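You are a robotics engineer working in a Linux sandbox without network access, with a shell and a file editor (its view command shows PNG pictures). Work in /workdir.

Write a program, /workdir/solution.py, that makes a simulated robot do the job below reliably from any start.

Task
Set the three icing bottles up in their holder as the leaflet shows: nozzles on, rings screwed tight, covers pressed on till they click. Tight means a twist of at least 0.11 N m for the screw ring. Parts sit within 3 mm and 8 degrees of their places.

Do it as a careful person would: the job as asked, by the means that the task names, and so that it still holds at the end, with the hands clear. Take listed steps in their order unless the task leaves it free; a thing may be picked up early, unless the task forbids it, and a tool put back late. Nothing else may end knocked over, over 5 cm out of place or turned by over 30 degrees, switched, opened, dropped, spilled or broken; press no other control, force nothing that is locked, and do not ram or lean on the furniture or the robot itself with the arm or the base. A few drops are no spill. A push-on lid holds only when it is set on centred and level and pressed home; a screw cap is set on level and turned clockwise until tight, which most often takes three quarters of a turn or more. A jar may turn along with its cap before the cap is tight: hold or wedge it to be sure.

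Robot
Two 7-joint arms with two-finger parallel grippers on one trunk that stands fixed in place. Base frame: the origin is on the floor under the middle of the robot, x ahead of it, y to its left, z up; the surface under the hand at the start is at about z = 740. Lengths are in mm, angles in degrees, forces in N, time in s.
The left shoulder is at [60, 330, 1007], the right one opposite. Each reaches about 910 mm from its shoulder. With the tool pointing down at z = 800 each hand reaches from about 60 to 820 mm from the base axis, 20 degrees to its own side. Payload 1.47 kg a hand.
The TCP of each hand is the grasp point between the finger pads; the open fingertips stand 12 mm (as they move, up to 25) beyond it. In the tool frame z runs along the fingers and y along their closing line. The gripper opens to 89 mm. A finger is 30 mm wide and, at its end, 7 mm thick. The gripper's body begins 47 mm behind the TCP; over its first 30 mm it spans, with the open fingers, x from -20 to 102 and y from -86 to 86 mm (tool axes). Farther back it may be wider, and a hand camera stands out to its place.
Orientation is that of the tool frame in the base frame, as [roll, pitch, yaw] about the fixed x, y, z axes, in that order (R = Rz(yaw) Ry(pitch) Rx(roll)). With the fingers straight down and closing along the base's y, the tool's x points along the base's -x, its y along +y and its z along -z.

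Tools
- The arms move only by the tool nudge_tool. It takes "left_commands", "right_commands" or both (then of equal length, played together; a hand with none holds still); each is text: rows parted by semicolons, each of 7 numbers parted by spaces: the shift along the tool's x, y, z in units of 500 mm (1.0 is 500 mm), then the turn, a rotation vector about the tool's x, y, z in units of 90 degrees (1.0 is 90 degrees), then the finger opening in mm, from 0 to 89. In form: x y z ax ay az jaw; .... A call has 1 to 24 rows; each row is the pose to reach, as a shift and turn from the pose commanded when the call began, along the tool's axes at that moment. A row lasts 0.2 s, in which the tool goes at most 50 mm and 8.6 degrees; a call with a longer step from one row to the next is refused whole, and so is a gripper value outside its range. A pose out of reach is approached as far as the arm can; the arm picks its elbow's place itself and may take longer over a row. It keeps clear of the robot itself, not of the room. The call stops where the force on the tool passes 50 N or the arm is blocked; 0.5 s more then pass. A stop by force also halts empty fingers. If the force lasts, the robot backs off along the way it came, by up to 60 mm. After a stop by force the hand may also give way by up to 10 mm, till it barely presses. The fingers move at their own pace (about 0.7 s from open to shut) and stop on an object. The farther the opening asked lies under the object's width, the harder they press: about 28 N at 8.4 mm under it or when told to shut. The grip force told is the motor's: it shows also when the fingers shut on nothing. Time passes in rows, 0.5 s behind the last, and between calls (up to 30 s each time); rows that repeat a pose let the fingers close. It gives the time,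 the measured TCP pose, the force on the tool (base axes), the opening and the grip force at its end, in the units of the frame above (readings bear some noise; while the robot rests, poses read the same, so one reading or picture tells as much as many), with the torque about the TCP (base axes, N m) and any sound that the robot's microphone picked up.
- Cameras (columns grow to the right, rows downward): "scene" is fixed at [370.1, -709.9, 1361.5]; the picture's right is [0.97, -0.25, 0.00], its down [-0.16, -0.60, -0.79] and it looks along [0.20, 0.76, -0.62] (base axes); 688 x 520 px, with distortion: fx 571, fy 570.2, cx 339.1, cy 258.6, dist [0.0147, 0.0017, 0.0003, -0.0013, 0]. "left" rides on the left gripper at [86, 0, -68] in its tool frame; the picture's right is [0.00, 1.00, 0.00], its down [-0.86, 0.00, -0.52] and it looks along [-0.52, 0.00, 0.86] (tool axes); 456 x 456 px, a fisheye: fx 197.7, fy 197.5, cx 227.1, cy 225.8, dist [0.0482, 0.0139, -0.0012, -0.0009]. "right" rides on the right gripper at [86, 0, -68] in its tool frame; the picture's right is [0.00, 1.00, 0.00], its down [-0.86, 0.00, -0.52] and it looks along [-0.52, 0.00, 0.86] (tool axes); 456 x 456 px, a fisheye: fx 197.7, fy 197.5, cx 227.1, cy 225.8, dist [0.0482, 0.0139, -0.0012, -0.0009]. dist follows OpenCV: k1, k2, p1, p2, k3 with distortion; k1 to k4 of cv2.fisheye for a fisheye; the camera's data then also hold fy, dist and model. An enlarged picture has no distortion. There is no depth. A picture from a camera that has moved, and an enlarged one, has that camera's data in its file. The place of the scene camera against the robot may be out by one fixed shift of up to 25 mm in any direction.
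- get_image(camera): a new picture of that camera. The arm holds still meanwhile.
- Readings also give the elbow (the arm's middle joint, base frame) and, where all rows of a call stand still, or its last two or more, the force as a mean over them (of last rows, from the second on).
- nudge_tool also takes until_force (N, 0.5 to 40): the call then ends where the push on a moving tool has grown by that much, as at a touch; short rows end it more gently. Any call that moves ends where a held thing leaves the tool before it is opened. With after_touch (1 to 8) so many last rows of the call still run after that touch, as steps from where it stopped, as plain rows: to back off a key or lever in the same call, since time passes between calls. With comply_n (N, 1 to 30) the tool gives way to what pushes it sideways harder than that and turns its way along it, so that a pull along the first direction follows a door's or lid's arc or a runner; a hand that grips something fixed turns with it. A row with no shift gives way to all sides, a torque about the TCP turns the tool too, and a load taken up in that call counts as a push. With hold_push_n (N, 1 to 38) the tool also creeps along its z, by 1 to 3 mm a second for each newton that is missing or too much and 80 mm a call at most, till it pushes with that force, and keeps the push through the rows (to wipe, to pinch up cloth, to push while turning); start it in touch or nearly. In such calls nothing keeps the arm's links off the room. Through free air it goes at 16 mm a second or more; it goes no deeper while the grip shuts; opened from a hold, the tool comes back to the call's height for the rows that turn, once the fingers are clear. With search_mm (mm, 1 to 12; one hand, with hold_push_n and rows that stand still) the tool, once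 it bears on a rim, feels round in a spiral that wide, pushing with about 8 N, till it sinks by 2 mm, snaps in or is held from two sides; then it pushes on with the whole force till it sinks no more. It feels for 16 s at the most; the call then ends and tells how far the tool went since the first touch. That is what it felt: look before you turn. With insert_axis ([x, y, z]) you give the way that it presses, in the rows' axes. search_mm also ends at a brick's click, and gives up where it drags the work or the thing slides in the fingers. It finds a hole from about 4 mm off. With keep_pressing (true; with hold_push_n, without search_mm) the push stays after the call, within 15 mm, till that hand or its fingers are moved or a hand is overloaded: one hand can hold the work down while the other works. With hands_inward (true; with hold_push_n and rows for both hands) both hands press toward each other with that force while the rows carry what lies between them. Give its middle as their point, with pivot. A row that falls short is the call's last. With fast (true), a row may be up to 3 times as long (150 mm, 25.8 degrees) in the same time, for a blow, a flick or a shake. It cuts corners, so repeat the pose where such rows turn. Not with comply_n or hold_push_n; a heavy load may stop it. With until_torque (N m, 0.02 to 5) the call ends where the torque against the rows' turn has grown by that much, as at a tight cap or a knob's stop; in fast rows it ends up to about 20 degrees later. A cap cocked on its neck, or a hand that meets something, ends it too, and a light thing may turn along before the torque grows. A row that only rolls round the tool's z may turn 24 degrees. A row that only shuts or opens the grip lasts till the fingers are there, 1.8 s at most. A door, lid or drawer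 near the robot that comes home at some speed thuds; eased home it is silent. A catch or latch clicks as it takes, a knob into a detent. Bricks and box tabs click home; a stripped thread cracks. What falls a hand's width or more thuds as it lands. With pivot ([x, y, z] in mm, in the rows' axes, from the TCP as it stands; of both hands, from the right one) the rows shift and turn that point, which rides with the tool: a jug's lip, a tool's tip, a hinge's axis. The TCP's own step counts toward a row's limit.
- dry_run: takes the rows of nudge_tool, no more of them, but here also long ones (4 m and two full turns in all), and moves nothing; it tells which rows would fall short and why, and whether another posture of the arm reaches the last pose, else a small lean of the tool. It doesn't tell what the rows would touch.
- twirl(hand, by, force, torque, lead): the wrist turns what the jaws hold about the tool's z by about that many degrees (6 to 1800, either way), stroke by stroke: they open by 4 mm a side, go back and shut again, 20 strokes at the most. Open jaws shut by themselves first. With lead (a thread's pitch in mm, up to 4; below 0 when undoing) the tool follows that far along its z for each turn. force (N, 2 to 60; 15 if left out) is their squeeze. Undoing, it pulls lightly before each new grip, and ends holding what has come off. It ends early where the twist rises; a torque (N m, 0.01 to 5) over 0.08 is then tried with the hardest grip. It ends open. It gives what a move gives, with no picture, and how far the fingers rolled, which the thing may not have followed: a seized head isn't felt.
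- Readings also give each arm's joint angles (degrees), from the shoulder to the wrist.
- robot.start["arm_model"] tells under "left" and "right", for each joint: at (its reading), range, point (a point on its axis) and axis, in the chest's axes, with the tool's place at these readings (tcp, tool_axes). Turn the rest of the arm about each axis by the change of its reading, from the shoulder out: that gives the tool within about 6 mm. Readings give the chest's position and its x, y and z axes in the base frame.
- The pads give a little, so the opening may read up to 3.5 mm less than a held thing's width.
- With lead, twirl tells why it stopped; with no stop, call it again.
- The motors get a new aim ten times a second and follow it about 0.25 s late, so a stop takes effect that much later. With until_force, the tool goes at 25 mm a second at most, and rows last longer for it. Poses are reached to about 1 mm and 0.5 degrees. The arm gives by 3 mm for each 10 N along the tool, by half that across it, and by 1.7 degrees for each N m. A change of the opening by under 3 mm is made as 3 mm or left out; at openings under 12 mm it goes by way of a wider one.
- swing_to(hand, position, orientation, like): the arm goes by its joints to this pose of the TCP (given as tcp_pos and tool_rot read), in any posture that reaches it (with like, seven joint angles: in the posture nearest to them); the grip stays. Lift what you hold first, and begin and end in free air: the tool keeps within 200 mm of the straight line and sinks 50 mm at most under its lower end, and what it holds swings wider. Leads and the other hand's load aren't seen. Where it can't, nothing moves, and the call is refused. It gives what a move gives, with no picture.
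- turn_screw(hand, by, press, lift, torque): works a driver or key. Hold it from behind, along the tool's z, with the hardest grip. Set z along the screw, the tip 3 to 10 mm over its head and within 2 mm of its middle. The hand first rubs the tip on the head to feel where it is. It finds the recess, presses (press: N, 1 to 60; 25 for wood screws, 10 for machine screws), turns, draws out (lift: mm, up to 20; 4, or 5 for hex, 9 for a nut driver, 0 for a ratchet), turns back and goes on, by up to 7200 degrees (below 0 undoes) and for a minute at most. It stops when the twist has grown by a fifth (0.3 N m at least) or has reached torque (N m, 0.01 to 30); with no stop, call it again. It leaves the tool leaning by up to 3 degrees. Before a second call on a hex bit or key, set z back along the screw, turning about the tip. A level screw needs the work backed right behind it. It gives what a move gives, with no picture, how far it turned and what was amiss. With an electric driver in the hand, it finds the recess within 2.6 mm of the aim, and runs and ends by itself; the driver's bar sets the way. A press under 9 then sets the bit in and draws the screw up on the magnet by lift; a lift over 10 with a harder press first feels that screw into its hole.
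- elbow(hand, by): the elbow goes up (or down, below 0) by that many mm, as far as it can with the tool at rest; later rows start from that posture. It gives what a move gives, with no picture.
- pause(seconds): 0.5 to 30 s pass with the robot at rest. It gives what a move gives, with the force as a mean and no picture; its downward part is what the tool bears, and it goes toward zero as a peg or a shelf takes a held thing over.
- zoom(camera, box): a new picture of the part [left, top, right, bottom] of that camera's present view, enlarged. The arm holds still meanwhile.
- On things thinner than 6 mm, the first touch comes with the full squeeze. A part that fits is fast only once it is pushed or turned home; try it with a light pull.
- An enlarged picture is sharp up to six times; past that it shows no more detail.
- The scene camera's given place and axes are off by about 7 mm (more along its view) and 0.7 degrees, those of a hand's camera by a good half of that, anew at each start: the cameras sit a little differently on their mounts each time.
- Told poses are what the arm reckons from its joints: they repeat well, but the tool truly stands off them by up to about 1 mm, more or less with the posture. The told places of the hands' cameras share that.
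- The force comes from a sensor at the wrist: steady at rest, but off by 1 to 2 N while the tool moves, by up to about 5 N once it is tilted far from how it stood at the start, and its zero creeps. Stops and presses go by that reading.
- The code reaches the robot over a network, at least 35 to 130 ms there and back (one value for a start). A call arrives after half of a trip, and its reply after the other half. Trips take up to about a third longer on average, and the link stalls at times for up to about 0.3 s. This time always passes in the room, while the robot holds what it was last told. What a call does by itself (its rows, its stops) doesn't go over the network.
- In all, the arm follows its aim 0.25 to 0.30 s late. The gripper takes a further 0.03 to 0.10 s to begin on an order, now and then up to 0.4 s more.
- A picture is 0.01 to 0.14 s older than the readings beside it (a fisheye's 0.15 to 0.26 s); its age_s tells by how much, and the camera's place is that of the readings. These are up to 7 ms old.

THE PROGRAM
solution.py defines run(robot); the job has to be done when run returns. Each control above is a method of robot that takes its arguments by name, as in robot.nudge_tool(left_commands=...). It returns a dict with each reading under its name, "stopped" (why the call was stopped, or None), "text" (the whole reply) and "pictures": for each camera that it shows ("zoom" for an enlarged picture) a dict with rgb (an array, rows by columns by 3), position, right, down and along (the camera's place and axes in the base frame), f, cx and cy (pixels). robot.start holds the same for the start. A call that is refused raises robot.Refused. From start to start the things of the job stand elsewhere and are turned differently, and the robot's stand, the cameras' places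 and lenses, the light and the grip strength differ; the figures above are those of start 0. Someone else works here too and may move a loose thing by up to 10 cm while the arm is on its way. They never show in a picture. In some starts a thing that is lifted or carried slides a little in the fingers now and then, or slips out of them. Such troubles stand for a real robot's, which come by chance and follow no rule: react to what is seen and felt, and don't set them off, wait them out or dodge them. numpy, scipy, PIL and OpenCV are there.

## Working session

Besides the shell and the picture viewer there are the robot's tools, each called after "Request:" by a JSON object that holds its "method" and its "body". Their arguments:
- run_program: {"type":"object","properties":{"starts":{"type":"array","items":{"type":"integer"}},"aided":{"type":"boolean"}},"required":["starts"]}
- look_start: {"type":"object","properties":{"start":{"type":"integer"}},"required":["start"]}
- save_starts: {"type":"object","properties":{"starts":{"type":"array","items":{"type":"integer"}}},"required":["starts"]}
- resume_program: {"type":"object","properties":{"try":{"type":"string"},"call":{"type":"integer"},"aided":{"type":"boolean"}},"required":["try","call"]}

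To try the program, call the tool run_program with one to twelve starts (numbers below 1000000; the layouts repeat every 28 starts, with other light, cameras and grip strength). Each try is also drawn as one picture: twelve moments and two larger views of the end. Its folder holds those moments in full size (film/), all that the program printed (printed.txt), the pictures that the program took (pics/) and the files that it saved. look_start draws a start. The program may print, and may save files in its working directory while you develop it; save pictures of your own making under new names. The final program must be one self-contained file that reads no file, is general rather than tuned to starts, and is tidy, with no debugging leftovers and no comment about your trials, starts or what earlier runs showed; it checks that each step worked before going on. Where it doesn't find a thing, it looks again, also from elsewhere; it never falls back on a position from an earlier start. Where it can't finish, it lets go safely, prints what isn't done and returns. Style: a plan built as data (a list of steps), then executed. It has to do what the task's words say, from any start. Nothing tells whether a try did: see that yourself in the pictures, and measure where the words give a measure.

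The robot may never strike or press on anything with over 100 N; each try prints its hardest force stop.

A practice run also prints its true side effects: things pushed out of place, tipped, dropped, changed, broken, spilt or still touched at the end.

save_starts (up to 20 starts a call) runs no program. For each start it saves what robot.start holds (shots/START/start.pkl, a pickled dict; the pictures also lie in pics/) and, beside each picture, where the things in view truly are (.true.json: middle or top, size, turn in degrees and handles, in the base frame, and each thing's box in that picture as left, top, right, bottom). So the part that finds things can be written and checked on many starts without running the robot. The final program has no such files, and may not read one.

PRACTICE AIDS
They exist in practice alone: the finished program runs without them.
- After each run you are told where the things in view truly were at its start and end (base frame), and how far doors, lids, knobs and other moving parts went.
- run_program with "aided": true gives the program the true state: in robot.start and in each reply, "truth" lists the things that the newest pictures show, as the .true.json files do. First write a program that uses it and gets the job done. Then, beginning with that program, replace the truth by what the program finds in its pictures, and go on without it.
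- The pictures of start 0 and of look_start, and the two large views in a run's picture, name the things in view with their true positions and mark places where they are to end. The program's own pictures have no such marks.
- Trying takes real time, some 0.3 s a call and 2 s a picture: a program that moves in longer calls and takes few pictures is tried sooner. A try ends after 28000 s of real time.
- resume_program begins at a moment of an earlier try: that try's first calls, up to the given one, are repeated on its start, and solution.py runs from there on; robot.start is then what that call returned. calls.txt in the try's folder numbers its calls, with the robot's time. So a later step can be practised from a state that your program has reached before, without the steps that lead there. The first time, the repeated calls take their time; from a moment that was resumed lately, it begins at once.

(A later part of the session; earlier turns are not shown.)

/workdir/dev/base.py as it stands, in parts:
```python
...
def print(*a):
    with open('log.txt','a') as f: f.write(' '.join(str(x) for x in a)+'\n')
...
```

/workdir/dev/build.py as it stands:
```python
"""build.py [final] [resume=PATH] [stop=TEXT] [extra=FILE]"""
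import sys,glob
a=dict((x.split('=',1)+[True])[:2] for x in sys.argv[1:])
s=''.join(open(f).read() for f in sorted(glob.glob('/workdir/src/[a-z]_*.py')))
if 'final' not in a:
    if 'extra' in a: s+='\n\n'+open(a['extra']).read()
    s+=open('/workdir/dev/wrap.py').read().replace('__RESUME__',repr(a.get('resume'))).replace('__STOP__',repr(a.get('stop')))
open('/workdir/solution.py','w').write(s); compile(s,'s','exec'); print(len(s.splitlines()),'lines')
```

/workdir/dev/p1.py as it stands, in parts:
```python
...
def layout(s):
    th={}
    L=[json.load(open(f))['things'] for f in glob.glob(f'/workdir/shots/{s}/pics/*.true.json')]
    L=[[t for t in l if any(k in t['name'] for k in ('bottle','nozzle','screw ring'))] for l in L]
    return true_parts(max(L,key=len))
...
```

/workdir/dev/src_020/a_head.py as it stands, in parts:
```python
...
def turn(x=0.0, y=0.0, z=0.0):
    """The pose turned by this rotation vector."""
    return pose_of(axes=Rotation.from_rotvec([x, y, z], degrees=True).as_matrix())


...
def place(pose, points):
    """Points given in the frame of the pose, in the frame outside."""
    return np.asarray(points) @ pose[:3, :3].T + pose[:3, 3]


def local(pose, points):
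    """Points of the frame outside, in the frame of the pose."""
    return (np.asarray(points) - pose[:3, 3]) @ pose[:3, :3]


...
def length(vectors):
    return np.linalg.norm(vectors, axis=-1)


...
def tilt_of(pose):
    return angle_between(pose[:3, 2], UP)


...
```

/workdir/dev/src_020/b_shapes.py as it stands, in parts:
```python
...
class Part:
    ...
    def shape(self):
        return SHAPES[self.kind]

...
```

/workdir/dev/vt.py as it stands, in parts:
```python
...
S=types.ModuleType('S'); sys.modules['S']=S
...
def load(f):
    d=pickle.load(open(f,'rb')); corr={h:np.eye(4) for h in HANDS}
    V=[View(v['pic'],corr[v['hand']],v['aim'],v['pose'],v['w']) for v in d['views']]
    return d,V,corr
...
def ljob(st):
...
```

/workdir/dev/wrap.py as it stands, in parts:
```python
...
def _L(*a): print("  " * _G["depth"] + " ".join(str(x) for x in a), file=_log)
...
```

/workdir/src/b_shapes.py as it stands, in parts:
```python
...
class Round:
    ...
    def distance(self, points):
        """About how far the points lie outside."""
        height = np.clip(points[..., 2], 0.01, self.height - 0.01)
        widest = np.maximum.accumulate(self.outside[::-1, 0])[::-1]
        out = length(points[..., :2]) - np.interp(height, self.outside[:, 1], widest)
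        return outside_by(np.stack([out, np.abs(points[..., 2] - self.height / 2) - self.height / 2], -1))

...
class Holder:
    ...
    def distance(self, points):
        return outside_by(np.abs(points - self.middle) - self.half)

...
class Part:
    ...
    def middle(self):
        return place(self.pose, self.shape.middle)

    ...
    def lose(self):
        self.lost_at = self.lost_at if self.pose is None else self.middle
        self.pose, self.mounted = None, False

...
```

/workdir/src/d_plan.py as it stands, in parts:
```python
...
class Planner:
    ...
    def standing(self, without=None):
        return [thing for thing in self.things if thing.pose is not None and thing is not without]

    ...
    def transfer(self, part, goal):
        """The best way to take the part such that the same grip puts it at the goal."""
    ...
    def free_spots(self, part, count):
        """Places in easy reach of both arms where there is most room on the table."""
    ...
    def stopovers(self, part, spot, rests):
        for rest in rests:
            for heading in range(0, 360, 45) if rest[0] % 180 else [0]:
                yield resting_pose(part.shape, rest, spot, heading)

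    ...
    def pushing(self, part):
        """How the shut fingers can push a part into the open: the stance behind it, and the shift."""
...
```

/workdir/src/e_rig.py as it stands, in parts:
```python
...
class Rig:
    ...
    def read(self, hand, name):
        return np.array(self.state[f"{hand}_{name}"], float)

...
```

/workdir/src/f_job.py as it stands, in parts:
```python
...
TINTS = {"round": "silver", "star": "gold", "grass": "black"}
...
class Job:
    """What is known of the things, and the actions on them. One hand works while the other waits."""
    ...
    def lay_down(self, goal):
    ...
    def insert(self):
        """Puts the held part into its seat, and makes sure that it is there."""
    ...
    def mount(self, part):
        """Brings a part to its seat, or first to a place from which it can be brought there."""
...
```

```bash
cd /workdir && python3 - <<'EOF'
import json,glob
sig={}
for s in range(28):
    for f in glob.glob(f'shots/{s}/pics/*.true.json'):
        for t in json.load(open(f))['things']:
            if 'holder' in t['name']: sig[s]=t['centre'][:2]
print(sig)
open('dev/odd.py','w').write('''
_SIG = %r
_TESTS = {
 1: {"red bottle": "lie", "star nozzle": "lie", "red ring": "lie"},
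 2: {"round nozzle": "lie", "grass nozzle": "top", "blue cover": "upright"},
 3: {"green bottle": "lie", "red ring": "top", "red cover": "beside"},
 4: {"grass nozzle": "lie", "blue ring": "beside", "green cover": "top upright"},
 5: {"blue bottle": "beside", "round nozzle": "beside", "blue cover": "top"},
 6: {"green ring": "upside", "round nozzle": "top"},
 7: {"star nozzle": "lie beside", "red cover": "upside"},
 8: {"blue bottle": "lie beside", "green ring": "lie beside"},
}
_pending = None
_mount0 = Job.mount
def _odd_mount(self, part):
    """Sets a part down gently in an odd place and forgets where, to try the search and the recovery."""
    global _pending
    if _pending is None:
        layout = min(_SIG, key=lambda k: length(self.holder.middle[:2] - _SIG[k]))
        _pending = dict(_TESTS.get(layout, {})); _L("LAYOUT", layout, _pending)
    test = part.pose is not None and _pending.pop(str(part), None)
    if not test: return _mount0(self, part)
    pl, rests = self.planner, part.shape.rests
    rest = (next(r for r in rests if 20 < r[0] < 160) if "lie" in test or "upside" in test else next(r for r in rests if r[0] == 0) if "upright" in test else rests[0])
    def put(spots, rest):
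        for spot in spots:
            for goal in pl.stopovers(part, spot, [rest]):
                if min(t.shape.distance(local(t.pose, place(goal, part.shape.hull))).min() for t in pl.standing(part)) < -0.5: continue
                st = pl.transfer(part, goal)
                if np.isfinite(st.cost):
                    self.take(part, st); self.lay_down(goal); return True
        _L("ODD: no way")
    if "top" in test:
        spots = place(self.holder.pose, [(x, y, 30) for x, y in ((42, 26), (-42, 26), (42, -26), (-42, -26), (42, 30), (-42, 30), (42, -30), (-42, -30), (42, 0), (-42, 0), (114, 30), (-114, 30), (114, -30), (-114, -30))])
    else:
        spots = list(pl.free_spots(part, 4))
    _L("ODD", part, test)
    if test != "beside": put(spots, rest)
    if "upside" in test: put(list(pl.free_spots(part, 4)), next(r for r in rests if r[0] == 180))
    if "beside" in test:
        def outlets(part):
            for heading in range(0, 360, 10):
                steps = np.outer(range(0, 401, 4), turn(z=heading)[:3, 0])
                gaps = np.array([t.shape.distance(local(t.pose, part.points + steps[:, None])).min(1) for t in pl.standing(part)])
                hit = np.flatnonzero(gaps.min(0) < 4)
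                if len(hit) and hit[0] > 1 and gaps[:, hit[0]].argmin() == 0:
                    yield heading, hit[0] / 3, steps[[*range(0, hit[0], 5), hit[0]]]
        pl.outlets = outlets
        try: self.shove(part)
        finally: del pl.outlets
    part.lose(); self.surveyed = False
Job.mount = _odd_mount
''' % sig)
EOF
python3 dev/build.py extra=dev/odd.py && rm -rf dev/src_021 && cp -r src dev/src_021
cat > /tmp/t7.py <<'EOF'
import sys; sys.path.insert(0,'/workdir/dev')
from vt import *
import re
S._L=print
exec(open('/workdir/dev/odd.py').read(),S.__dict__)
def take(self,part,st): self.held=part; print('  take',st.hand,round(st.cost))
def lay(self,goal): self.held.pose=goal; print('  lay',local(self.holder.pose,self.held.middle).round(),round(tilt_of(goal))); self.held=None
def shove(self,part): st,sh=self.planner.pushing(part); print('  shove',st.hand,sh.round())
Job.take=take; Job.lay_down=lay; Job.shove=shove
for lay_,run in [(1,'020_start29'),(2,'020_start30'),(3,'020_start31'),(4,'018_start4'),(5,'018_start5'),(6,'018_start6'),(7,'018_start7'),(8,'018_start8')][int(sys.argv[1])::2]:
    L=open(f'/workdir/runs/{run}/log.txt').read(); S._pending=None
    for name in S._TESTS[lay_]:
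        n=re.findall(r'== mount\(%s\) \[call (\d+)'%name,L)[-1]; job=ljob(f'{run}/state{int(n):04d}.pkl'); p=next(p for p in job.planner.things if str(p)==name); t=time.time()
        try: job.mount(p)
        except Trouble as e: print('  TROUBLE',e)
        print('  ',round(time.time()-t),'s',flush=True)
EOF
export OMP_NUM_THREADS=1; (timeout 570 python3 /tmp/t7.py 0 > /tmp/s3a.txt 2>&1 &) ; timeout 570 python3 /tmp/t7.py 1 > /tmp/s3b.txt 2>&1; sleep 20; cat /tmp/s3a.txt /tmp/s3b.txt
```

```text
{0: [583.0, -33.0], 1: [648.0, -85.0], 2: [607.0, 10.0], 3: [593.0, -41.0], 4: [658.0, 4.0], 5: [474.0, 21.0], 6: [590.0, -51.0], 7: [519.0, 165.0], 8: [674.0, -96.0], 9: [482.0, 51.0], 10: [657.0, -23.0], 11: [642.0, 19.0], 12: [638.0, -99.0], 13: [619.0, 107.0], 14: [651.0, 50.0], 15: [643.0, 68.0], 16: [673.0, -74.0], 17: [649.0, 90.0], 18: [567.0, 52.0], 19: [413.0, 113.0], 20: [614.0, -47.0], 21: [403.0, 26.0], 22: [659.0, -17.0], 23: [598.0, 65.0], 24: [595.0, -23.0], 25: [588.0, 9.0], 26: [737.0, 89.0], 27: [531.0, 14.0]}
1917 lines
LAYOUT 1 {'red bottle': 'lie', 'star nozzle': 'lie', 'red ring': 'lie'}
ODD red bottle lie
  take right 41
  lay [ -28. -239.   22.] 90
   3 s
ODD star nozzle lie
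ODD: no way
   82 s
ODD red ring lie
  take left 46
  lay [ -52. -167.   19.] 90
   6 s
LAYOUT 3 {'green bottle': 'lie', 'red ring': 'top', 'red cover': 'beside'}
ODD green bottle lie
  take left 44
  lay [-228. -141.   22.] 90
   3 s
ODD red ring top
  take right 18
  lay [114.  30.  42.] 0
   16 s
ODD red cover beside
  shove right [-68.  57.   0.]
   8 s
LAYOUT 5 {'blue bottle': 'beside', 'round nozzle': 'beside', 'blue cover': 'top'}
ODD blue bottle beside
  shove right [-105.   88.    0.]
   3 s
ODD round nozzle beside
  shove left [-165. -197.    0.]
   4 s
ODD blue cover top
  take left 29
  lay [42. 26. 45.] 96
   5 s
LAYOUT 7 {'star nozzle': 'lie beside', 'red cover': 'upside'}
ODD star nozzle lie beside
ODD: no way
  shove right [-128.  223.    0.]
   85 s
ODD red cover upside
  take right 3
  lay [ -72. -154.   15.] 96
  take left 24
  lay [ -72. -154.   21.] 180
   2 s
LAYOUT 2 {'round nozzle': 'lie', 'grass nozzle': 'top', 'blue cover': 'upright'}
ODD round nozzle lie
ODD: no way
   91 s
ODD grass nozzle top
  take left 21
  lay [42. 26. 46.] 0
   1 s
ODD blue cover upright
  take right 56
  lay [   4. -140.   21.] 0
   1 s
LAYOUT 4 {'grass nozzle': 'lie', 'blue ring': 'beside', 'green cover': 'top upright'}
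ODD grass nozzle lie
ODD: no way
   96 s
ODD blue ring beside
  shove right [-52.  91.   0.]
   4 s
ODD green cover top upright
  take right 27
  lay [114.  30.  51.] 0
   13 s
LAYOUT 6 {'green ring': 'upside', 'round nozzle': 'top'}
ODD green ring upside
  take left 60
  lay [ -51. -124.   19.] 90
  take left 40
  lay [ -51. -124.   12.] 180
   6 s
ODD round nozzle top
  take right 16
  lay [42. 26. 48.] 0
   1 s
LAYOUT 8 {'blue bottle': 'lie beside', 'green ring': 'lie beside'}
ODD blue bottle lie beside
  take right 48
  lay [-137. -158.   22.] 90
  shove left [80. 29.  0.]
   12 s
ODD green ring lie beside
  take left 57
  lay [-136. -169.   19.] 90
  shove right [115. -20.   0.]
   7 s
```

```bash
cd /workdir && python3 - <<'EOF'
s=open('dev/odd.py').read()
s=s.replace('''    def put(spots, rest):''','''    if "lie" in test and part.kind in TINTS: rest = (62, 2 - place(turn(y=62), part.shape.hull)[:, 2].min())
    def put(spots, rest):''')
s=s.replace('''"star nozzle": "lie beside", "red cover": "upside"''','''"star nozzle": "lie", "red cover": "upside"''')
s=s.replace('''"blue bottle": "beside", "round nozzle": "beside"''','''"round nozzle": "beside"''')
open('dev/odd.py','w').write(s)
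t=open('/tmp/t7.py').read().replace("for name in S._TESTS[lay_]:","for name in [k for k,v in S._TESTS[lay_].items() if 'nozzle' in k and 'lie' in v]:")
open('/tmp/t7.py','w').write(t)
EOF
export OMP_NUM_THREADS=1; (timeout 570 python3 /tmp/t7.py 0 > /tmp/s3a.txt 2>&1 &) ; timeout 570 python3 /tmp/t7.py 1 > /tmp/s3b.txt 2>&1; sleep 5; cat /tmp/s3a.txt /tmp/s3b.txt; python3 dev/build.py extra=dev/odd.py
```

```text
LAYOUT 1 {'red bottle': 'lie', 'star nozzle': 'lie', 'red ring': 'lie'}
ODD star nozzle lie
  take left 14
  lay [ -52. -167.   22.] 62
   3 s
LAYOUT 7 {'star nozzle': 'lie', 'red cover': 'upside'}
ODD star nozzle lie
  take right 8
  lay [-126. -195.   22.] 62
   3 s
LAYOUT 2 {'round nozzle': 'lie', 'grass nozzle': 'top', 'blue cover': 'upright'}
ODD round nozzle lie
  take right 9
  lay [-117. -185.   22.] 62
   3 s
LAYOUT 4 {'grass nozzle': 'lie', 'blue ring': 'beside', 'green cover': 'top upright'}
ODD grass nozzle lie
  take right 9
  lay [   9. -190.   21.] 62
   3 s
1918 lines
```

Request:
{"method": "run_program", "body": {"starts": [26,54,27,28,57,58,59,60,61,62,63,64], "aided": true}}

```text
start 26: the program ran to its end; ended at 1062 s after 734 calls; force stops 0; side effects: none; picture: runs/021_start26/film.png
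truly, at the start (base frame, mm): bottle holder middle [737.0, 89.0, 755.0], turned 5.0 degrees; icing bottle middle [616.0, 306.0, 791.0], turned 87.0 degrees; round nozzle middle [812.0, 286.0, 758.0], turned 129.0 degrees; icing bottle middle [530.0, 205.0, 791.0], turned -171.0 degrees; star nozzle middle [619.0, 217.0, 759.0], turned -55.0 degrees; icing bottle middle [522.0, 132.0, 791.0], turned 150.0 degrees; grass nozzle middle [557.0, 335.0, 756.0], turned -118.0 degrees; screw ring middle [757.0, 205.0, 753.0], turned 19.0 degrees; nozzle cover middle [546.0, 27.0, 756.0], turned -33.0 degrees; screw ring middle [468.0, 1.0, 753.0], turned -155.0 degrees; nozzle cover middle [751.0, -158.0, 756.0], turned 96.0 degrees; screw ring middle [601.0, -77.0, 753.0], turned -16.0 degrees; nozzle cover middle [495.0, -160.0, 756.0], turned 99.0 degrees; stitch wheel middle [618.0, -278.0, 763.0], turned -90.0 degrees; edge wheel middle [618.0, -362.0, 763.0], turned -90.0 degrees; wavy wheel middle [708.0, -278.0, 763.0], turned -90.0 degrees
truly, at the end (base frame, mm): bottle holder middle [736.0, 89.0, 755.0], turned 4.0 degrees; icing bottle middle [652.0, 81.0, 797.0], turned -44.0 degrees; round nozzle middle [652.0, 81.0, 856.0], turned -33.0 degrees; icing bottle middle [737.0, 89.0, 797.0], turned 136.0 degrees; star nozzle middle [736.0, 89.0, 857.0], turned -153.0 degrees; icing bottle middle [822.0, 96.0, 797.0], turned 38.0 degrees; grass nozzle middle [822.0, 95.0, 854.0], turned 29.0 degrees; screw ring middle [652.0, 81.0, 836.0], turned -98.0 degrees; nozzle cover middle [652.0, 81.0, 864.0], turned 177.0 degrees; screw ring middle [737.0, 89.0, 836.0], turned 76.0 degrees; nozzle cover middle [737.0, 89.0, 864.0], turned -91.0 degrees; screw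 ring middle [822.0, 96.0, 836.0], turned -129.0 degrees; nozzle cover middle [822.0, 96.0, 864.0], turned 94.0 degrees; folded blue t-shirt middle [638.0, 520.0, 771.0], turned -89.0 degrees
All done.

start 54: the program ran to its end; ended at 1092 s after 758 calls; force stops 0; side effects: none; picture: runs/021_start54/film.png
truly, at the start (base frame, mm): bottle holder middle [737.0, 89.0, 755.0], turned 5.0 degrees; icing bottle middle [616.0, 306.0, 791.0], turned 87.0 degrees; round nozzle middle [812.0, 286.0, 758.0], turned 129.0 degrees; icing bottle middle [530.0, 205.0, 791.0], turned -171.0 degrees; star nozzle middle [619.0, 217.0, 759.0], turned -55.0 degrees; icing bottle middle [522.0, 132.0, 791.0], turned 150.0 degrees; grass nozzle middle [557.0, 335.0, 756.0], turned -118.0 degrees; screw ring middle [757.0, 205.0, 753.0], turned 19.0 degrees; nozzle cover middle [546.0, 27.0, 756.0], turned -33.0 degrees; screw ring middle [468.0, 1.0, 753.0], turned -155.0 degrees; nozzle cover middle [751.0, -158.0, 756.0], turned 96.0 degrees; screw ring middle [601.0, -77.0, 753.0], turned -16.0 degrees; nozzle cover middle [495.0, -160.0, 756.0], turned 99.0 degrees; stitch wheel middle [618.0, -278.0, 763.0], turned -90.0 degrees
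truly, at the end (base frame, mm): bottle holder middle [738.0, 89.0, 755.0], turned 5.0 degrees; icing bottle middle [654.0, 82.0, 797.0], turned -78.0 degrees; round nozzle middle [654.0, 82.0, 856.0], turned -35.0 degrees; icing bottle middle [739.0, 89.0, 797.0], turned 63.0 degrees; star nozzle middle [738.0, 89.0, 857.0], turned 131.0 degrees; icing bottle middle [823.0, 95.0, 797.0], turned 122.0 degrees; grass nozzle middle [823.0, 95.0, 854.0], turned 109.0 degrees; screw ring middle [654.0, 82.0, 836.0], turned -104.0 degrees; nozzle cover middle [654.0, 82.0, 864.0], turned 169.0 degrees; screw ring middle [739.0, 89.0, 836.0], turned 4.0 degrees; nozzle cover middle [739.0, 89.0, 864.0], turned -91.0 degrees; screw ring middle [823.0, 95.0, 837.0], turned -40.0 degrees; nozzle cover middle [823.0, 95.0, 864.0], turned 122.0 degrees; folded blue t-shirt middle [638.0, 520.0, 771.0], turned -89.0 degrees
mount blue cover: the blue cover is not seen in its seat
All done.

start 27: the program ran to its end; ended at 705 s after 457 calls; force stops 0; side effects: none; picture: runs/021_start27/film.png
truly, at the start (base frame, mm): bottle holder middle [531.0, 14.0, 755.0], turned 154.0 degrees; icing bottle middle [576.0, 171.0, 791.0], turned 112.0 degrees; round nozzle middle [700.0, 141.0, 758.0], turned 85.0 degrees; icing bottle middle [407.0, 186.0, 791.0], turned -138.0 degrees; star nozzle middle [645.0, 194.0, 759.0], turned 150.0 degrees; icing bottle middle [724.0, 243.0, 791.0], turned 116.0 degrees; grass nozzle middle [740.0, 74.0, 756.0], turned -135.0 degrees; screw ring middle [702.0, -89.0, 753.0], turned 104.0 degrees; nozzle cover middle [739.0, -185.0, 756.0], turned -19.0 degrees; screw ring middle [535.0, -168.0, 753.0], turned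 147.0 degrees; nozzle cover middle [515.0, -242.0, 756.0], turned -116.0 degrees; screw ring middle [772.0, -104.0, 753.0], turned 20.0 degrees; nozzle cover middle [631.0, -200.0, 756.0], turned -6.0 degrees; stitch wheel middle [568.0, -328.0, 763.0], turned -90.0 degrees; edge wheel middle [568.0, -412.0, 763.0], turned -90.0 degrees; wavy wheel middle [658.0, -328.0, 763.0], turned -90.0 degrees
truly, at the end (base frame, mm): bottle holder middle [528.0, 14.0, 755.0], turned 151.0 degrees; icing bottle middle [602.0, -26.0, 797.0], turned -103.0 degrees; round nozzle middle [602.0, -26.0, 856.0], turned -83.0 degrees; icing bottle middle [527.0, 14.0, 797.0], turned 55.0 degrees; star nozzle middle [527.0, 14.0, 857.0], turned -29.0 degrees; icing bottle middle [453.0, 55.0, 797.0], turned -35.0 degrees; grass nozzle middle [452.0, 54.0, 854.0], turned 60.0 degrees; screw ring middle [602.0, -26.0, 836.0], turned -94.0 degrees; nozzle cover middle [602.0, -26.0, 864.0], turned -65.0 degrees; screw ring middle [527.0, 14.0, 836.0], turned -78.0 degrees; nozzle cover middle [527.0, 14.0, 864.0], turned -99.0 degrees; screw ring middle [453.0, 55.0, 836.0], turned -129.0 degrees; nozzle cover middle [453.0, 55.0, 864.0], turned 168.0 degrees; folded blue t-shirt middle [588.0, 471.0, 771.0], turned -89.0 degrees; edge wheel middle [568.0, -412.0, 763.0], turned -90.0 degrees; folded blue t-shirt middle [598.0, 475.0, 750.0], turned -91.0 degrees
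All done.

start 28: the program ran to its end; ended at 682 s after 449 calls; force stops 0; side effects: none; picture: runs/021_start28/film.png
truly, at the start (base frame, mm): bottle holder middle [583.0, -33.0, 755.0], turned -77.0 degrees; icing bottle middle [702.0, -19.0, 791.0], turned 134.0 degrees; round nozzle middle [406.0, -76.0, 758.0], turned -54.0 degrees; icing bottle middle [716.0, 154.0, 791.0], turned 59.0 degrees; star nozzle middle [470.0, 100.0, 759.0], turned -79.0 degrees; icing bottle middle [359.0, 27.0, 791.0], turned 150.0 degrees; grass nozzle middle [517.0, 227.0, 756.0], turned 128.0 degrees; screw ring middle [418.0, -331.0, 753.0], turned -176.0 degrees; nozzle cover middle [680.0, -254.0, 756.0], turned -167.0 degrees; screw ring middle [591.0, -225.0, 753.0], turned 128.0 degrees; nozzle cover middle [707.0, -172.0, 756.0], turned 127.0 degrees; screw ring middle [430.0, -216.0, 753.0], turned 11.0 degrees; nozzle cover middle [456.0, -135.0, 756.0], turned 103.0 degrees; stitch wheel middle [518.0, -378.0, 763.0], turned -90.0 degrees; folded blue t-shirt middle [538.0, 421.0, 771.0], turned -89.0 degrees; wavy wheel middle [608.0, -378.0, 763.0], turned -90.0 degrees
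truly, at the end (base frame, mm): bottle holder middle [581.0, -32.0, 755.0], turned -77.0 degrees; icing bottle middle [562.0, 51.0, 797.0], turned -64.0 degrees; round nozzle middle [562.0, 51.0, 856.0], turned 95.0 degrees; icing bottle middle [582.0, -32.0, 797.0], turned -169.0 degrees; star nozzle middle [582.0, -32.0, 857.0], turned 20.0 degrees; icing bottle middle [600.0, -116.0, 797.0], turned -158.0 degrees; grass nozzle middle [601.0, -116.0, 854.0], turned -57.0 degrees; screw ring middle [562.0, 51.0, 836.0], turned -29.0 degrees; nozzle cover middle [562.0, 51.0, 864.0], turned 153.0 degrees; screw ring middle [582.0, -32.0, 836.0], turned 65.0 degrees; nozzle cover middle [582.0, -32.0, 864.0], turned -169.0 degrees; screw ring middle [600.0, -116.0, 836.0], turned -173.0 degrees; nozzle cover middle [600.0, -116.0, 864.0], turned -159.0 degrees; edge wheel middle [518.0, -462.0, 763.0], turned -90.0 degrees; folded blue t-shirt middle [538.0, 421.0, 771.0], turned -89.0 degrees; stitch wheel middle [518.0, -378.0, 763.0], turned -90.0 degrees
All done.

start 57: the program ran to its end; ended at 982 s after 639 calls; force stops 0; side effects: none; picture: runs/021_start57/film.png
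truly, at the start (base frame, mm): bottle holder middle [648.0, -85.0, 755.0], turned -90.0 degrees; icing bottle middle [353.0, 107.0, 791.0], turned 120.0 degrees; round nozzle middle [471.0, 150.0, 758.0], turned -74.0 degrees; icing bottle middle [566.0, 88.0, 791.0], turned 111.0 degrees; star nozzle middle [775.0, -10.0, 759.0], turned 76.0 degrees; icing bottle middle [764.0, 117.0, 791.0], turned 53.0 degrees; grass nozzle middle [661.0, -310.0, 756.0], turned 64.0 degrees; screw ring middle [521.0, -125.0, 753.0], turned -102.0 degrees; nozzle cover middle [466.0, -279.0, 756.0], turned 154.0 degrees; screw ring middle [496.0, -210.0, 753.0], turned 84.0 degrees; nozzle cover middle [479.0, 60.0, 756.0], turned -154.0 degrees; screw ring middle [768.0, -69.0, 753.0], turned -102.0 degrees; nozzle cover middle [558.0, -232.0, 756.0], turned 69.0 degrees; folded blue t-shirt middle [588.0, 371.0, 771.0], turned -89.0 degrees; folded blue t-shirt middle [598.0, 375.0, 750.0], turned -91.0 degrees; stitch wheel middle [568.0, -428.0, 763.0], turned -90.0 degrees
truly, at the end (base frame, mm): bottle holder middle [646.0, -84.0, 755.0], turned -91.0 degrees; icing bottle middle [648.0, 1.0, 797.0], turned -172.0 degrees; round nozzle middle [648.0, 0.0, 856.0], turned -170.0 degrees; icing bottle middle [646.0, -85.0, 797.0], turned 36.0 degrees; star nozzle middle [646.0, -85.0, 857.0], turned -27.0 degrees; icing bottle middle [645.0, -170.0, 797.0], turned -141.0 degrees; grass nozzle middle [645.0, -170.0, 854.0], turned -131.0 degrees; screw ring middle [648.0, 1.0, 836.0], turned 40.0 degrees; nozzle cover middle [648.0, 1.0, 864.0], turned 147.0 degrees; screw ring middle [646.0, -85.0, 836.0], turned 23.0 degrees; nozzle cover middle [646.0, -85.0, 864.0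], turned -144.0 degrees; screw ring middle [645.0, -170.0, 836.0], turned 94.0 degrees; nozzle cover middle [645.0, -170.0, 864.0], turned 158.0 degrees; edge wheel middle [568.0, -512.0, 763.0], turned -90.0 degrees; stitch wheel middle [568.0, -428.0, 763.0], turned -90.0 degrees; folded blue t-shirt middle [588.0, 371.0, 771.0], turned -89.0 degrees
mount blue star: the star nozzle is not where it was
All done.

start 58: the program ran to its end; ended at 1378 s after 815 calls; force stops 0; side effects: none; picture: runs/021_start58/film.png
truly, at the start (base frame, mm): bottle holder middle [607.0, 10.0, 755.0], turned -89.0 degrees; icing bottle middle [691.0, 41.0, 791.0], turned 84.0 degrees; round nozzle middle [422.0, 203.0, 758.0], turned -37.0 degrees; icing bottle middle [730.0, 272.0, 791.0], turned -16.0 degrees; star nozzle middle [700.0, 188.0, 759.0], turned -66.0 degrees; icing bottle middle [510.0, 193.0, 791.0], turned -31.0 degrees; grass nozzle middle [612.0, 227.0, 756.0], turned -58.0 degrees; screw ring middle [496.0, -239.0, 753.0], turned -87.0 degrees; nozzle cover middle [495.0, -120.0, 756.0], turned 19.0 degrees; screw ring middle [468.0, 42.0, 753.0], turned 149.0 degrees; nozzle cover middle [708.0, -82.0, 756.0], turned -116.0 degrees; screw ring middle [409.0, -111.0, 753.0], turned -90.0 degrees; nozzle cover middle [702.0, -209.0, 756.0], turned 158.0 degrees; stitch wheel middle [518.0, -328.0, 763.0], turned -90.0 degrees; wavy wheel middle [608.0, -328.0, 763.0], turned -90.0 degrees; edge wheel middle [518.0, -412.0, 763.0], turned -90.0 degrees
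truly, at the end (base frame, mm): bottle holder middle [608.0, 11.0, 755.0], turned -89.0 degrees; icing bottle middle [608.0, 96.0, 797.0], turned -93.0 degrees; round nozzle middle [608.0, 96.0, 856.0], turned 87.0 degrees; icing bottle middle [607.0, 11.0, 797.0], turned 115.0 degrees; star nozzle middle [607.0, 11.0, 857.0], turned 35.0 degrees; icing bottle middle [608.0, -74.0, 797.0], turned -66.0 degrees; grass nozzle middle [635.0, -31.0, 787.0], turned -149.0 degrees; screw ring middle [608.0, 96.0, 836.0], turned 157.0 degrees; nozzle cover middle [608.0, 96.0, 864.0], turned 171.0 degrees; screw ring middle [607.0, 11.0, 836.0], turned -26.0 degrees; nozzle cover middle [607.0, 11.0, 864.0], turned 175.0 degrees; screw ring middle [409.0, -111.0, 753.0], turned -90.0 degrees; nozzle cover middle [702.0, -209.0, 756.0], turned 158.0 degrees; folded blue t-shirt middle [538.0, 471.0, 771.0], turned -89.0 degrees; edge wheel middle [518.0, -412.0, 763.0], turned -90.0 degrees; folded blue t-shirt middle [548.0, 475.0, 750.0], turned -91.0 degrees
mount red bottle: the red bottle is not in the fingers as it should be
mount red round: the round nozzle is not where it was
mount green grass: the grass nozzle was not found
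mount green grass: the grass nozzle is not where it was
mount green grass: the grass nozzle was not found
mount green grass: the grass nozzle was not found
mount green grass: the grass nozzle was not found
mount green grass: the grass nozzle was not found
mount green grass: the grass nozzle was not found
mount red ring: the red ring is not in the fingers as it should be
mount blue cover: the fingers met something over the blue cover
Not done: mount green grass, mount green ring, screw green ring, mount green cover, press green cover

start 59: the program ran to its end; ended at 958 s after 598 calls; force stops 0; side effects: none; picture: runs/021_start59/film.png
truly, at the start (base frame, mm): bottle holder middle [593.0, -41.0, 755.0], turned -93.0 degrees; icing bottle middle [689.0, 213.0, 791.0], turned 19.0 degrees; round nozzle middle [489.0, 25.0, 758.0], turned -41.0 degrees; icing bottle middle [407.0, 160.0, 791.0], turned 35.0 degrees; star nozzle middle [732.0, 121.0, 759.0], turned 113.0 degrees; icing bottle middle [496.0, 176.0, 791.0], turned -34.0 degrees; grass nozzle middle [578.0, 135.0, 756.0], turned 172.0 degrees; screw ring middle [718.0, -19.0, 753.0], turned -26.0 degrees; nozzle cover middle [725.0, -100.0, 756.0], turned -67.0 degrees; screw ring middle [562.0, -217.0, 753.0], turned -54.0 degrees; nozzle cover middle [480.0, -129.0, 756.0], turned 129.0 degrees; screw ring middle [428.0, 78.0, 753.0], turned -179.0 degrees; nozzle cover middle [376.0, -92.0, 756.0], turned -19.0 degrees; folded blue t-shirt middle [538.0, 421.0, 771.0], turned -89.0 degrees; folded blue t-shirt middle [548.0, 425.0, 750.0], turned -91.0 degrees; stitch wheel middle [518.0, -378.0, 763.0], turned -90.0 degrees
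truly, at the end (base frame, mm): bottle holder middle [591.0, -41.0, 755.0], turned -95.0 degrees; icing bottle middle [597.0, 43.0, 797.0], turned -118.0 degrees; round nozzle middle [597.0, 43.0, 856.0], turned -178.0 degrees; icing bottle middle [590.0, -41.0, 797.0], turned -113.0 degrees; star nozzle middle [590.0, -41.0, 857.0], turned -64.0 degrees; icing bottle middle [584.0, -126.0, 797.0], turned 72.0 degrees; grass nozzle middle [585.0, -126.0, 854.0], turned 46.0 degrees; screw ring middle [597.0, 43.0, 836.0], turned 5.0 degrees; nozzle cover middle [597.0, 43.0, 864.0], turned 166.0 degrees; screw ring middle [590.0, -41.0, 836.0], turned 128.0 degrees; nozzle cover middle [590.0, -41.0, 864.0], turned 170.0 degrees; screw ring middle [584.0, -126.0, 836.0], turned -1.0 degrees; nozzle cover middle [584.0, -126.0, 864.0], turned -174.0 degrees; edge wheel middle [518.0, -462.0, 763.0], turned -90.0 degrees; folded blue t-shirt middle [538.0, 421.0, 771.0], turned -89.0 degrees; stitch wheel middle [518.0, -378.0, 763.0], turned -90.0 degrees
All done.

start 60: the program ran to its end; ended at 1301 s after 821 calls; force stops 0; side effects: none; picture: runs/021_start60/film.png
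truly, at the start (base frame, mm): bottle holder middle [658.0, 4.0, 755.0], turned -88.0 degrees; icing bottle middle [410.0, -47.0, 791.0], turned -120.0 degrees; round nozzle middle [750.0, 83.0, 758.0], turned 97.0 degrees; icing bottle middle [432.0, 43.0, 791.0], turned 81.0 degrees; star nozzle middle [502.0, 256.0, 759.0], turned 63.0 degrees; icing bottle middle [742.0, 189.0, 791.0], turned 73.0 degrees; grass nozzle middle [456.0, 175.0, 756.0], turned 86.0 degrees; screw ring middle [556.0, -235.0, 753.0], turned -127.0 degrees; nozzle cover middle [549.0, -89.0, 756.0], turned 66.0 degrees; screw ring middle [769.0, -201.0, 753.0], turned 19.0 degrees; nozzle cover middle [471.0, -140.0, 756.0], turned 8.0 degrees; screw ring middle [567.0, 45.0, 753.0], turned -142.0 degrees; nozzle cover middle [637.0, -186.0, 756.0], turned 169.0 degrees; folded blue t-shirt middle [588.0, 471.0, 771.0], turned -89.0 degrees; folded blue t-shirt middle [598.0, 475.0, 750.0], turned -91.0 degrees; stitch wheel middle [568.0, -328.0, 763.0], turned -90.0 degrees
truly, at the end (base frame, mm): bottle holder middle [659.0, 3.0, 755.0], turned -89.0 degrees; icing bottle middle [657.0, 88.0, 797.0], turned 101.0 degrees; round nozzle middle [656.0, 88.0, 856.0], turned -87.0 degrees; icing bottle middle [659.0, 3.0, 797.0], turned -147.0 degrees; star nozzle middle [658.0, 2.0, 857.0], turned -29.0 degrees; icing bottle middle [661.0, -82.0, 797.0], turned -125.0 degrees; grass nozzle middle [661.0, -82.0, 854.0], turned -135.0 degrees; screw ring middle [657.0, 88.0, 836.0], turned 19.0 degrees; nozzle cover middle [657.0, 88.0, 864.0], turned 152.0 degrees; screw ring middle [659.0, 3.0, 836.0], turned 174.0 degrees; nozzle cover middle [659.0, 3.0, 864.0], turned 172.0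 degrees; screw ring middle [661.0, -82.0, 836.0], turned 173.0 degrees; nozzle cover middle [627.0, 45.0, 791.0], turned -176.0 degrees; folded blue t-shirt middle [588.0, 471.0, 771.0], turned -89.0 degrees; edge wheel middle [568.0, -412.0, 763.0], turned -90.0 degrees; folded blue t-shirt middle [598.0, 475.0, 750.0], turned -91.0 degrees
mount blue ring: the blue ring is not where it was
mount green cover: no arm can bring the green cover to its place
mount green cover: no arm can bring the green cover to its place
mount green cover: no arm can bring the green cover to its place
mount green cover: no arm can bring the green cover to its place
mount green cover: no arm can bring the green cover to its place
mount green cover: no arm can bring the green cover to its place
mount green cover: no arm can bring the green cover to its place
Not done: mount green cover, press green cover

start 61: the program ran to its end; ended at 929 s after 567 calls; force stops 0; side effects: none; picture: runs/021_start61/film.png
truly, at the start (base frame, mm): bottle holder middle [474.0, 21.0, 755.0], turned -44.0 degrees; icing bottle middle [663.0, 151.0, 791.0], turned 102.0 degrees; round nozzle middle [705.0, 231.0, 758.0], turned 75.0 degrees; icing bottle middle [723.0, -124.0, 791.0], turned -59.0 degrees; star nozzle middle [784.0, -24.0, 759.0], turned -24.0 degrees; icing bottle middle [601.0, 250.0, 791.0], turned 160.0 degrees; grass nozzle middle [531.0, 279.0, 756.0], turned -83.0 degrees; screw ring middle [399.0, -189.0, 753.0], turned 47.0 degrees; nozzle cover middle [495.0, -139.0, 756.0], turned 161.0 degrees; screw ring middle [575.0, -193.0, 753.0], turned -36.0 degrees; nozzle cover middle [708.0, 44.0, 756.0], turned -24.0 degrees; screw ring middle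 [709.0, -197.0, 753.0], turned -95.0 degrees; nozzle cover middle [817.0, -192.0, 756.0], turned 62.0 degrees; stitch wheel middle [618.0, -328.0, 763.0], turned -90.0 degrees; edge wheel middle [618.0, -412.0, 763.0], turned -90.0 degrees; wavy wheel middle [708.0, -328.0, 763.0], turned -90.0 degrees
truly, at the end (base frame, mm): bottle holder middle [472.0, 19.0, 755.0], turned -42.0 degrees; icing bottle middle [407.0, 76.0, 797.0], turned -79.0 degrees; round nozzle middle [407.0, 76.0, 856.0], turned -101.0 degrees; icing bottle middle [471.0, 20.0, 797.0], turned 108.0 degrees; star nozzle middle [471.0, 20.0, 857.0], turned -142.0 degrees; icing bottle middle [535.0, -36.0, 797.0], turned -82.0 degrees; grass nozzle middle [535.0, -36.0, 854.0], turned 125.0 degrees; screw ring middle [407.0, 76.0, 836.0], turned 151.0 degrees; nozzle cover middle [407.0, 76.0, 864.0], turned -138.0 degrees; screw ring middle [471.0, 20.0, 836.0], turned 69.0 degrees; nozzle cover middle [471.0, 20.0, 864.0], turned 20.0 degrees; screw ring middle [535.0, -36.0, 836.0], turned -39.0 degrees; nozzle cover middle [535.0, -36.0, 864.0], turned 79.0 degrees; folded blue t-shirt middle [638.0, 471.0, 771.0], turned -89.0 degrees; edge wheel middle [618.0, -412.0, 763.0], turned -90.0 degrees
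All done.

start 62: the program ran to its end; ended at 1172 s after 697 calls; force stops 0; side effects: none; picture: runs/021_start62/film.png
truly, at the start (base frame, mm): bottle holder middle [590.0, -51.0, 755.0], turned -92.0 degrees; icing bottle middle [454.0, 137.0, 791.0], turned -78.0 degrees; round nozzle middle [418.0, 58.0, 758.0], turned -87.0 degrees; icing bottle middle [689.0, 215.0, 791.0], turned -40.0 degrees; star nozzle middle [364.0, 167.0, 759.0], turned 27.0 degrees; icing bottle middle [541.0, 172.0, 791.0], turned 35.0 degrees; grass nozzle middle [620.0, 153.0, 756.0], turned -89.0 degrees; screw ring middle [417.0, -32.0, 753.0], turned 173.0 degrees; nozzle cover middle [701.0, -28.0, 756.0], turned -5.0 degrees; screw ring middle [488.0, -44.0, 753.0], turned 103.0 degrees; nozzle cover middle [652.0, -251.0, 756.0], turned 126.0 degrees; screw ring middle [393.0, -205.0, 753.0], turned -44.0 degrees; nozzle cover middle [718.0, -176.0, 756.0], turned 36.0 degrees; stitch wheel middle [518.0, -378.0, 763.0], turned -90.0 degrees; wavy wheel middle [608.0, -378.0, 763.0], turned -90.0 degrees; stitch wheel middle [698.0, -378.0, 763.0], turned -90.0 degrees
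truly, at the end (base frame, mm): bottle holder middle [588.0, -51.0, 755.0], turned -92.0 degrees; icing bottle middle [592.0, 33.0, 797.0], turned -109.0 degrees; round nozzle middle [612.0, -94.0, 788.0], turned -72.0 degrees; icing bottle middle [587.0, -51.0, 797.0], turned 156.0 degrees; star nozzle middle [588.0, -52.0, 857.0], turned -88.0 degrees; icing bottle middle [585.0, -137.0, 797.0], turned -144.0 degrees; grass nozzle middle [586.0, -137.0, 854.0], turned 81.0 degrees; screw ring middle [417.0, -32.0, 753.0], turned 173.0 degrees; nozzle cover middle [701.0, -28.0, 756.0], turned -5.0 degrees; screw ring middle [587.0, -51.0, 836.0], turned -122.0 degrees; nozzle cover middle [587.0, -51.0, 864.0], turned 173.0 degrees; screw ring middle [585.0, -137.0, 836.0], turned -175.0 degrees; nozzle cover middle [585.0, -137.0, 864.0], turned -155.0 degrees; edge wheel middle [518.0, -462.0, 763.0], turned -90.0 degrees; folded blue t-shirt middle [538.0, 421.0, 771.0], turned -89.0 degrees; stitch wheel middle [518.0, -378.0, 763.0], turned -90.0 degrees
mount red round: the round nozzle was not found
mount red round: the round nozzle was not found
mount red round: the round nozzle was not found
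mount red round: the round nozzle was not found
mount red round: the round nozzle was not found
mount red round: the round nozzle was not found
mount red round: the round nozzle was not found
mount green ring: the green ring is not in the fingers as it should be
Not done: mount red round, mount red ring, screw red ring, mount red cover, press red cover

start 63: the program ran to its end; ended at 885 s after 571 calls; force stops 0; side effects: none; picture: runs/021_start63/film.png
truly, at the start (base frame, mm): bottle holder middle [519.0, 165.0, 755.0], turned 8.0 degrees; icing bottle middle [395.0, -25.0, 791.0], turned -96.0 degrees; round nozzle middle [573.0, 268.0, 758.0], turned -97.0 degrees; icing bottle middle [741.0, 273.0, 791.0], turned 58.0 degrees; star nozzle middle [777.0, -92.0, 759.0], turned 127.0 degrees; icing bottle middle [339.0, 213.0, 791.0], turned -117.0 degrees; grass nozzle middle [721.0, 92.0, 756.0], turned -150.0 degrees; screw ring middle [664.0, 7.0, 753.0], turned 137.0 degrees; nozzle cover middle [585.0, -7.0, 756.0], turned 30.0 degrees; screw ring middle [474.0, 39.0, 753.0], turned -92.0 degrees; nozzle cover middle [420.0, -172.0, 756.0], turned 51.0 degrees; screw ring middle [646.0, -127.0, 753.0], turned -78.0 degrees; nozzle cover middle [506.0, -128.0, 756.0], turned -39.0 degrees; folded blue t-shirt middle [588.0, 471.0, 771.0], turned -89.0 degrees; folded blue t-shirt middle [598.0, 475.0, 750.0], turned -91.0 degrees; stitch wheel middle [568.0, -328.0, 763.0], turned -90.0 degrees
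truly, at the end (base frame, mm): bottle holder middle [516.0, 166.0, 755.0], turned 7.0 degrees; icing bottle middle [431.0, 156.0, 797.0], turned 127.0 degrees; round nozzle middle [431.0, 156.0, 856.0], turned 139.0 degrees; icing bottle middle [515.0, 166.0, 797.0], turned -154.0 degrees; star nozzle middle [515.0, 167.0, 857.0], turned 16.0 degrees; icing bottle middle [600.0, 176.0, 797.0], turned 108.0 degrees; screw ring middle [431.0, 156.0, 836.0], turned -15.0 degrees; nozzle cover middle [431.0, 156.0, 864.0], turned -111.0 degrees; screw ring middle [515.0, 166.0, 836.0], turned 147.0 degrees; nozzle cover middle [515.0, 166.0, 864.0], turned -84.0 degrees; screw ring middle [600.0, 176.0, 836.0], turned 148.0 degrees; nozzle cover middle [600.0, 176.0, 864.0], turned -70.0 degrees; folded blue t-shirt middle [588.0, 471.0, 771.0], turned -89.0 degrees; edge wheel middle [568.0, -412.0, 763.0], turned -90.0 degrees; folded blue t-shirt middle [598.0, 475.0, 750.0], turned -91.0 degrees; stitch wheel middle [568.0, -328.0, 763.0], turned -90.0 degrees
mount blue star: the star nozzle is not where it was
All done.

start 64: the program ran to its end; ended at 952 s after 612 calls; force stops 0; side effects: none; picture: runs/021_start64/film.png
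truly, at the start (base frame, mm): bottle holder middle [674.0, -96.0, 755.0], turned -90.0 degrees; icing bottle middle [497.0, 68.0, 791.0], turned -135.0 degrees; round nozzle middle [788.0, 159.0, 758.0], turned 137.0 degrees; icing bottle middle [689.0, 149.0, 791.0], turned 67.0 degrees; star nozzle middle [591.0, -14.0, 759.0], turned 152.0 degrees; icing bottle middle [612.0, 116.0, 791.0], turned 73.0 degrees; grass nozzle middle [428.0, 63.0, 756.0], turned 149.0 degrees; screw ring middle [533.0, -77.0, 753.0], turned 101.0 degrees; nozzle cover middle [458.0, -336.0, 756.0], turned 90.0 degrees; screw ring middle [772.0, -14.0, 753.0], turned 175.0 degrees; nozzle cover middle [447.0, -46.0, 756.0], turned 56.0 degrees; screw ring middle [425.0, -123.0, 753.0], turned 132.0 degrees; nozzle cover middle [511.0, -176.0, 756.0], turned -155.0 degrees; folded blue t-shirt middle [588.0, 371.0, 771.0], turned -89.0 degrees; folded blue t-shirt middle [598.0, 375.0, 750.0], turned -91.0 degrees; stitch wheel middle [568.0, -428.0, 763.0], turned -90.0 degrees
truly, at the end (base frame, mm): bottle holder middle [674.0, -97.0, 755.0], turned -89.0 degrees; icing bottle middle [672.0, -13.0, 797.0], turned 77.0 degrees; round nozzle middle [673.0, -13.0, 856.0], turned -40.0 degrees; icing bottle middle [673.0, -96.0, 797.0], turned -173.0 degrees; star nozzle middle [673.0, -96.0, 857.0], turned 42.0 degrees; icing bottle middle [674.0, -183.0, 797.0], turned -59.0 degrees; grass nozzle middle [674.0, -183.0, 854.0], turned 5.0 degrees; screw ring middle [672.0, -13.0, 836.0], turned -2.0 degrees; nozzle cover middle [672.0, -13.0, 864.0], turned 145.0 degrees; screw ring middle [673.0, -96.0, 836.0], turned -40.0 degrees; nozzle cover middle [673.0, -96.0, 864.0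], turned -175.0 degrees; screw ring middle [674.0, -183.0, 836.0], turned -21.0 degrees; nozzle cover middle [674.0, -183.0, 864.0], turned 178.0 degrees; edge wheel middle [568.0, -512.0, 763.0], turned -90.0 degrees; stitch wheel middle [568.0, -428.0, 763.0], turned -90.0 degrees; folded blue t-shirt middle [588.0, 371.0, 771.0], turned -89.0 degrees
mount blue bottle: the blue bottle is not in the fingers as it should be
All done.
```

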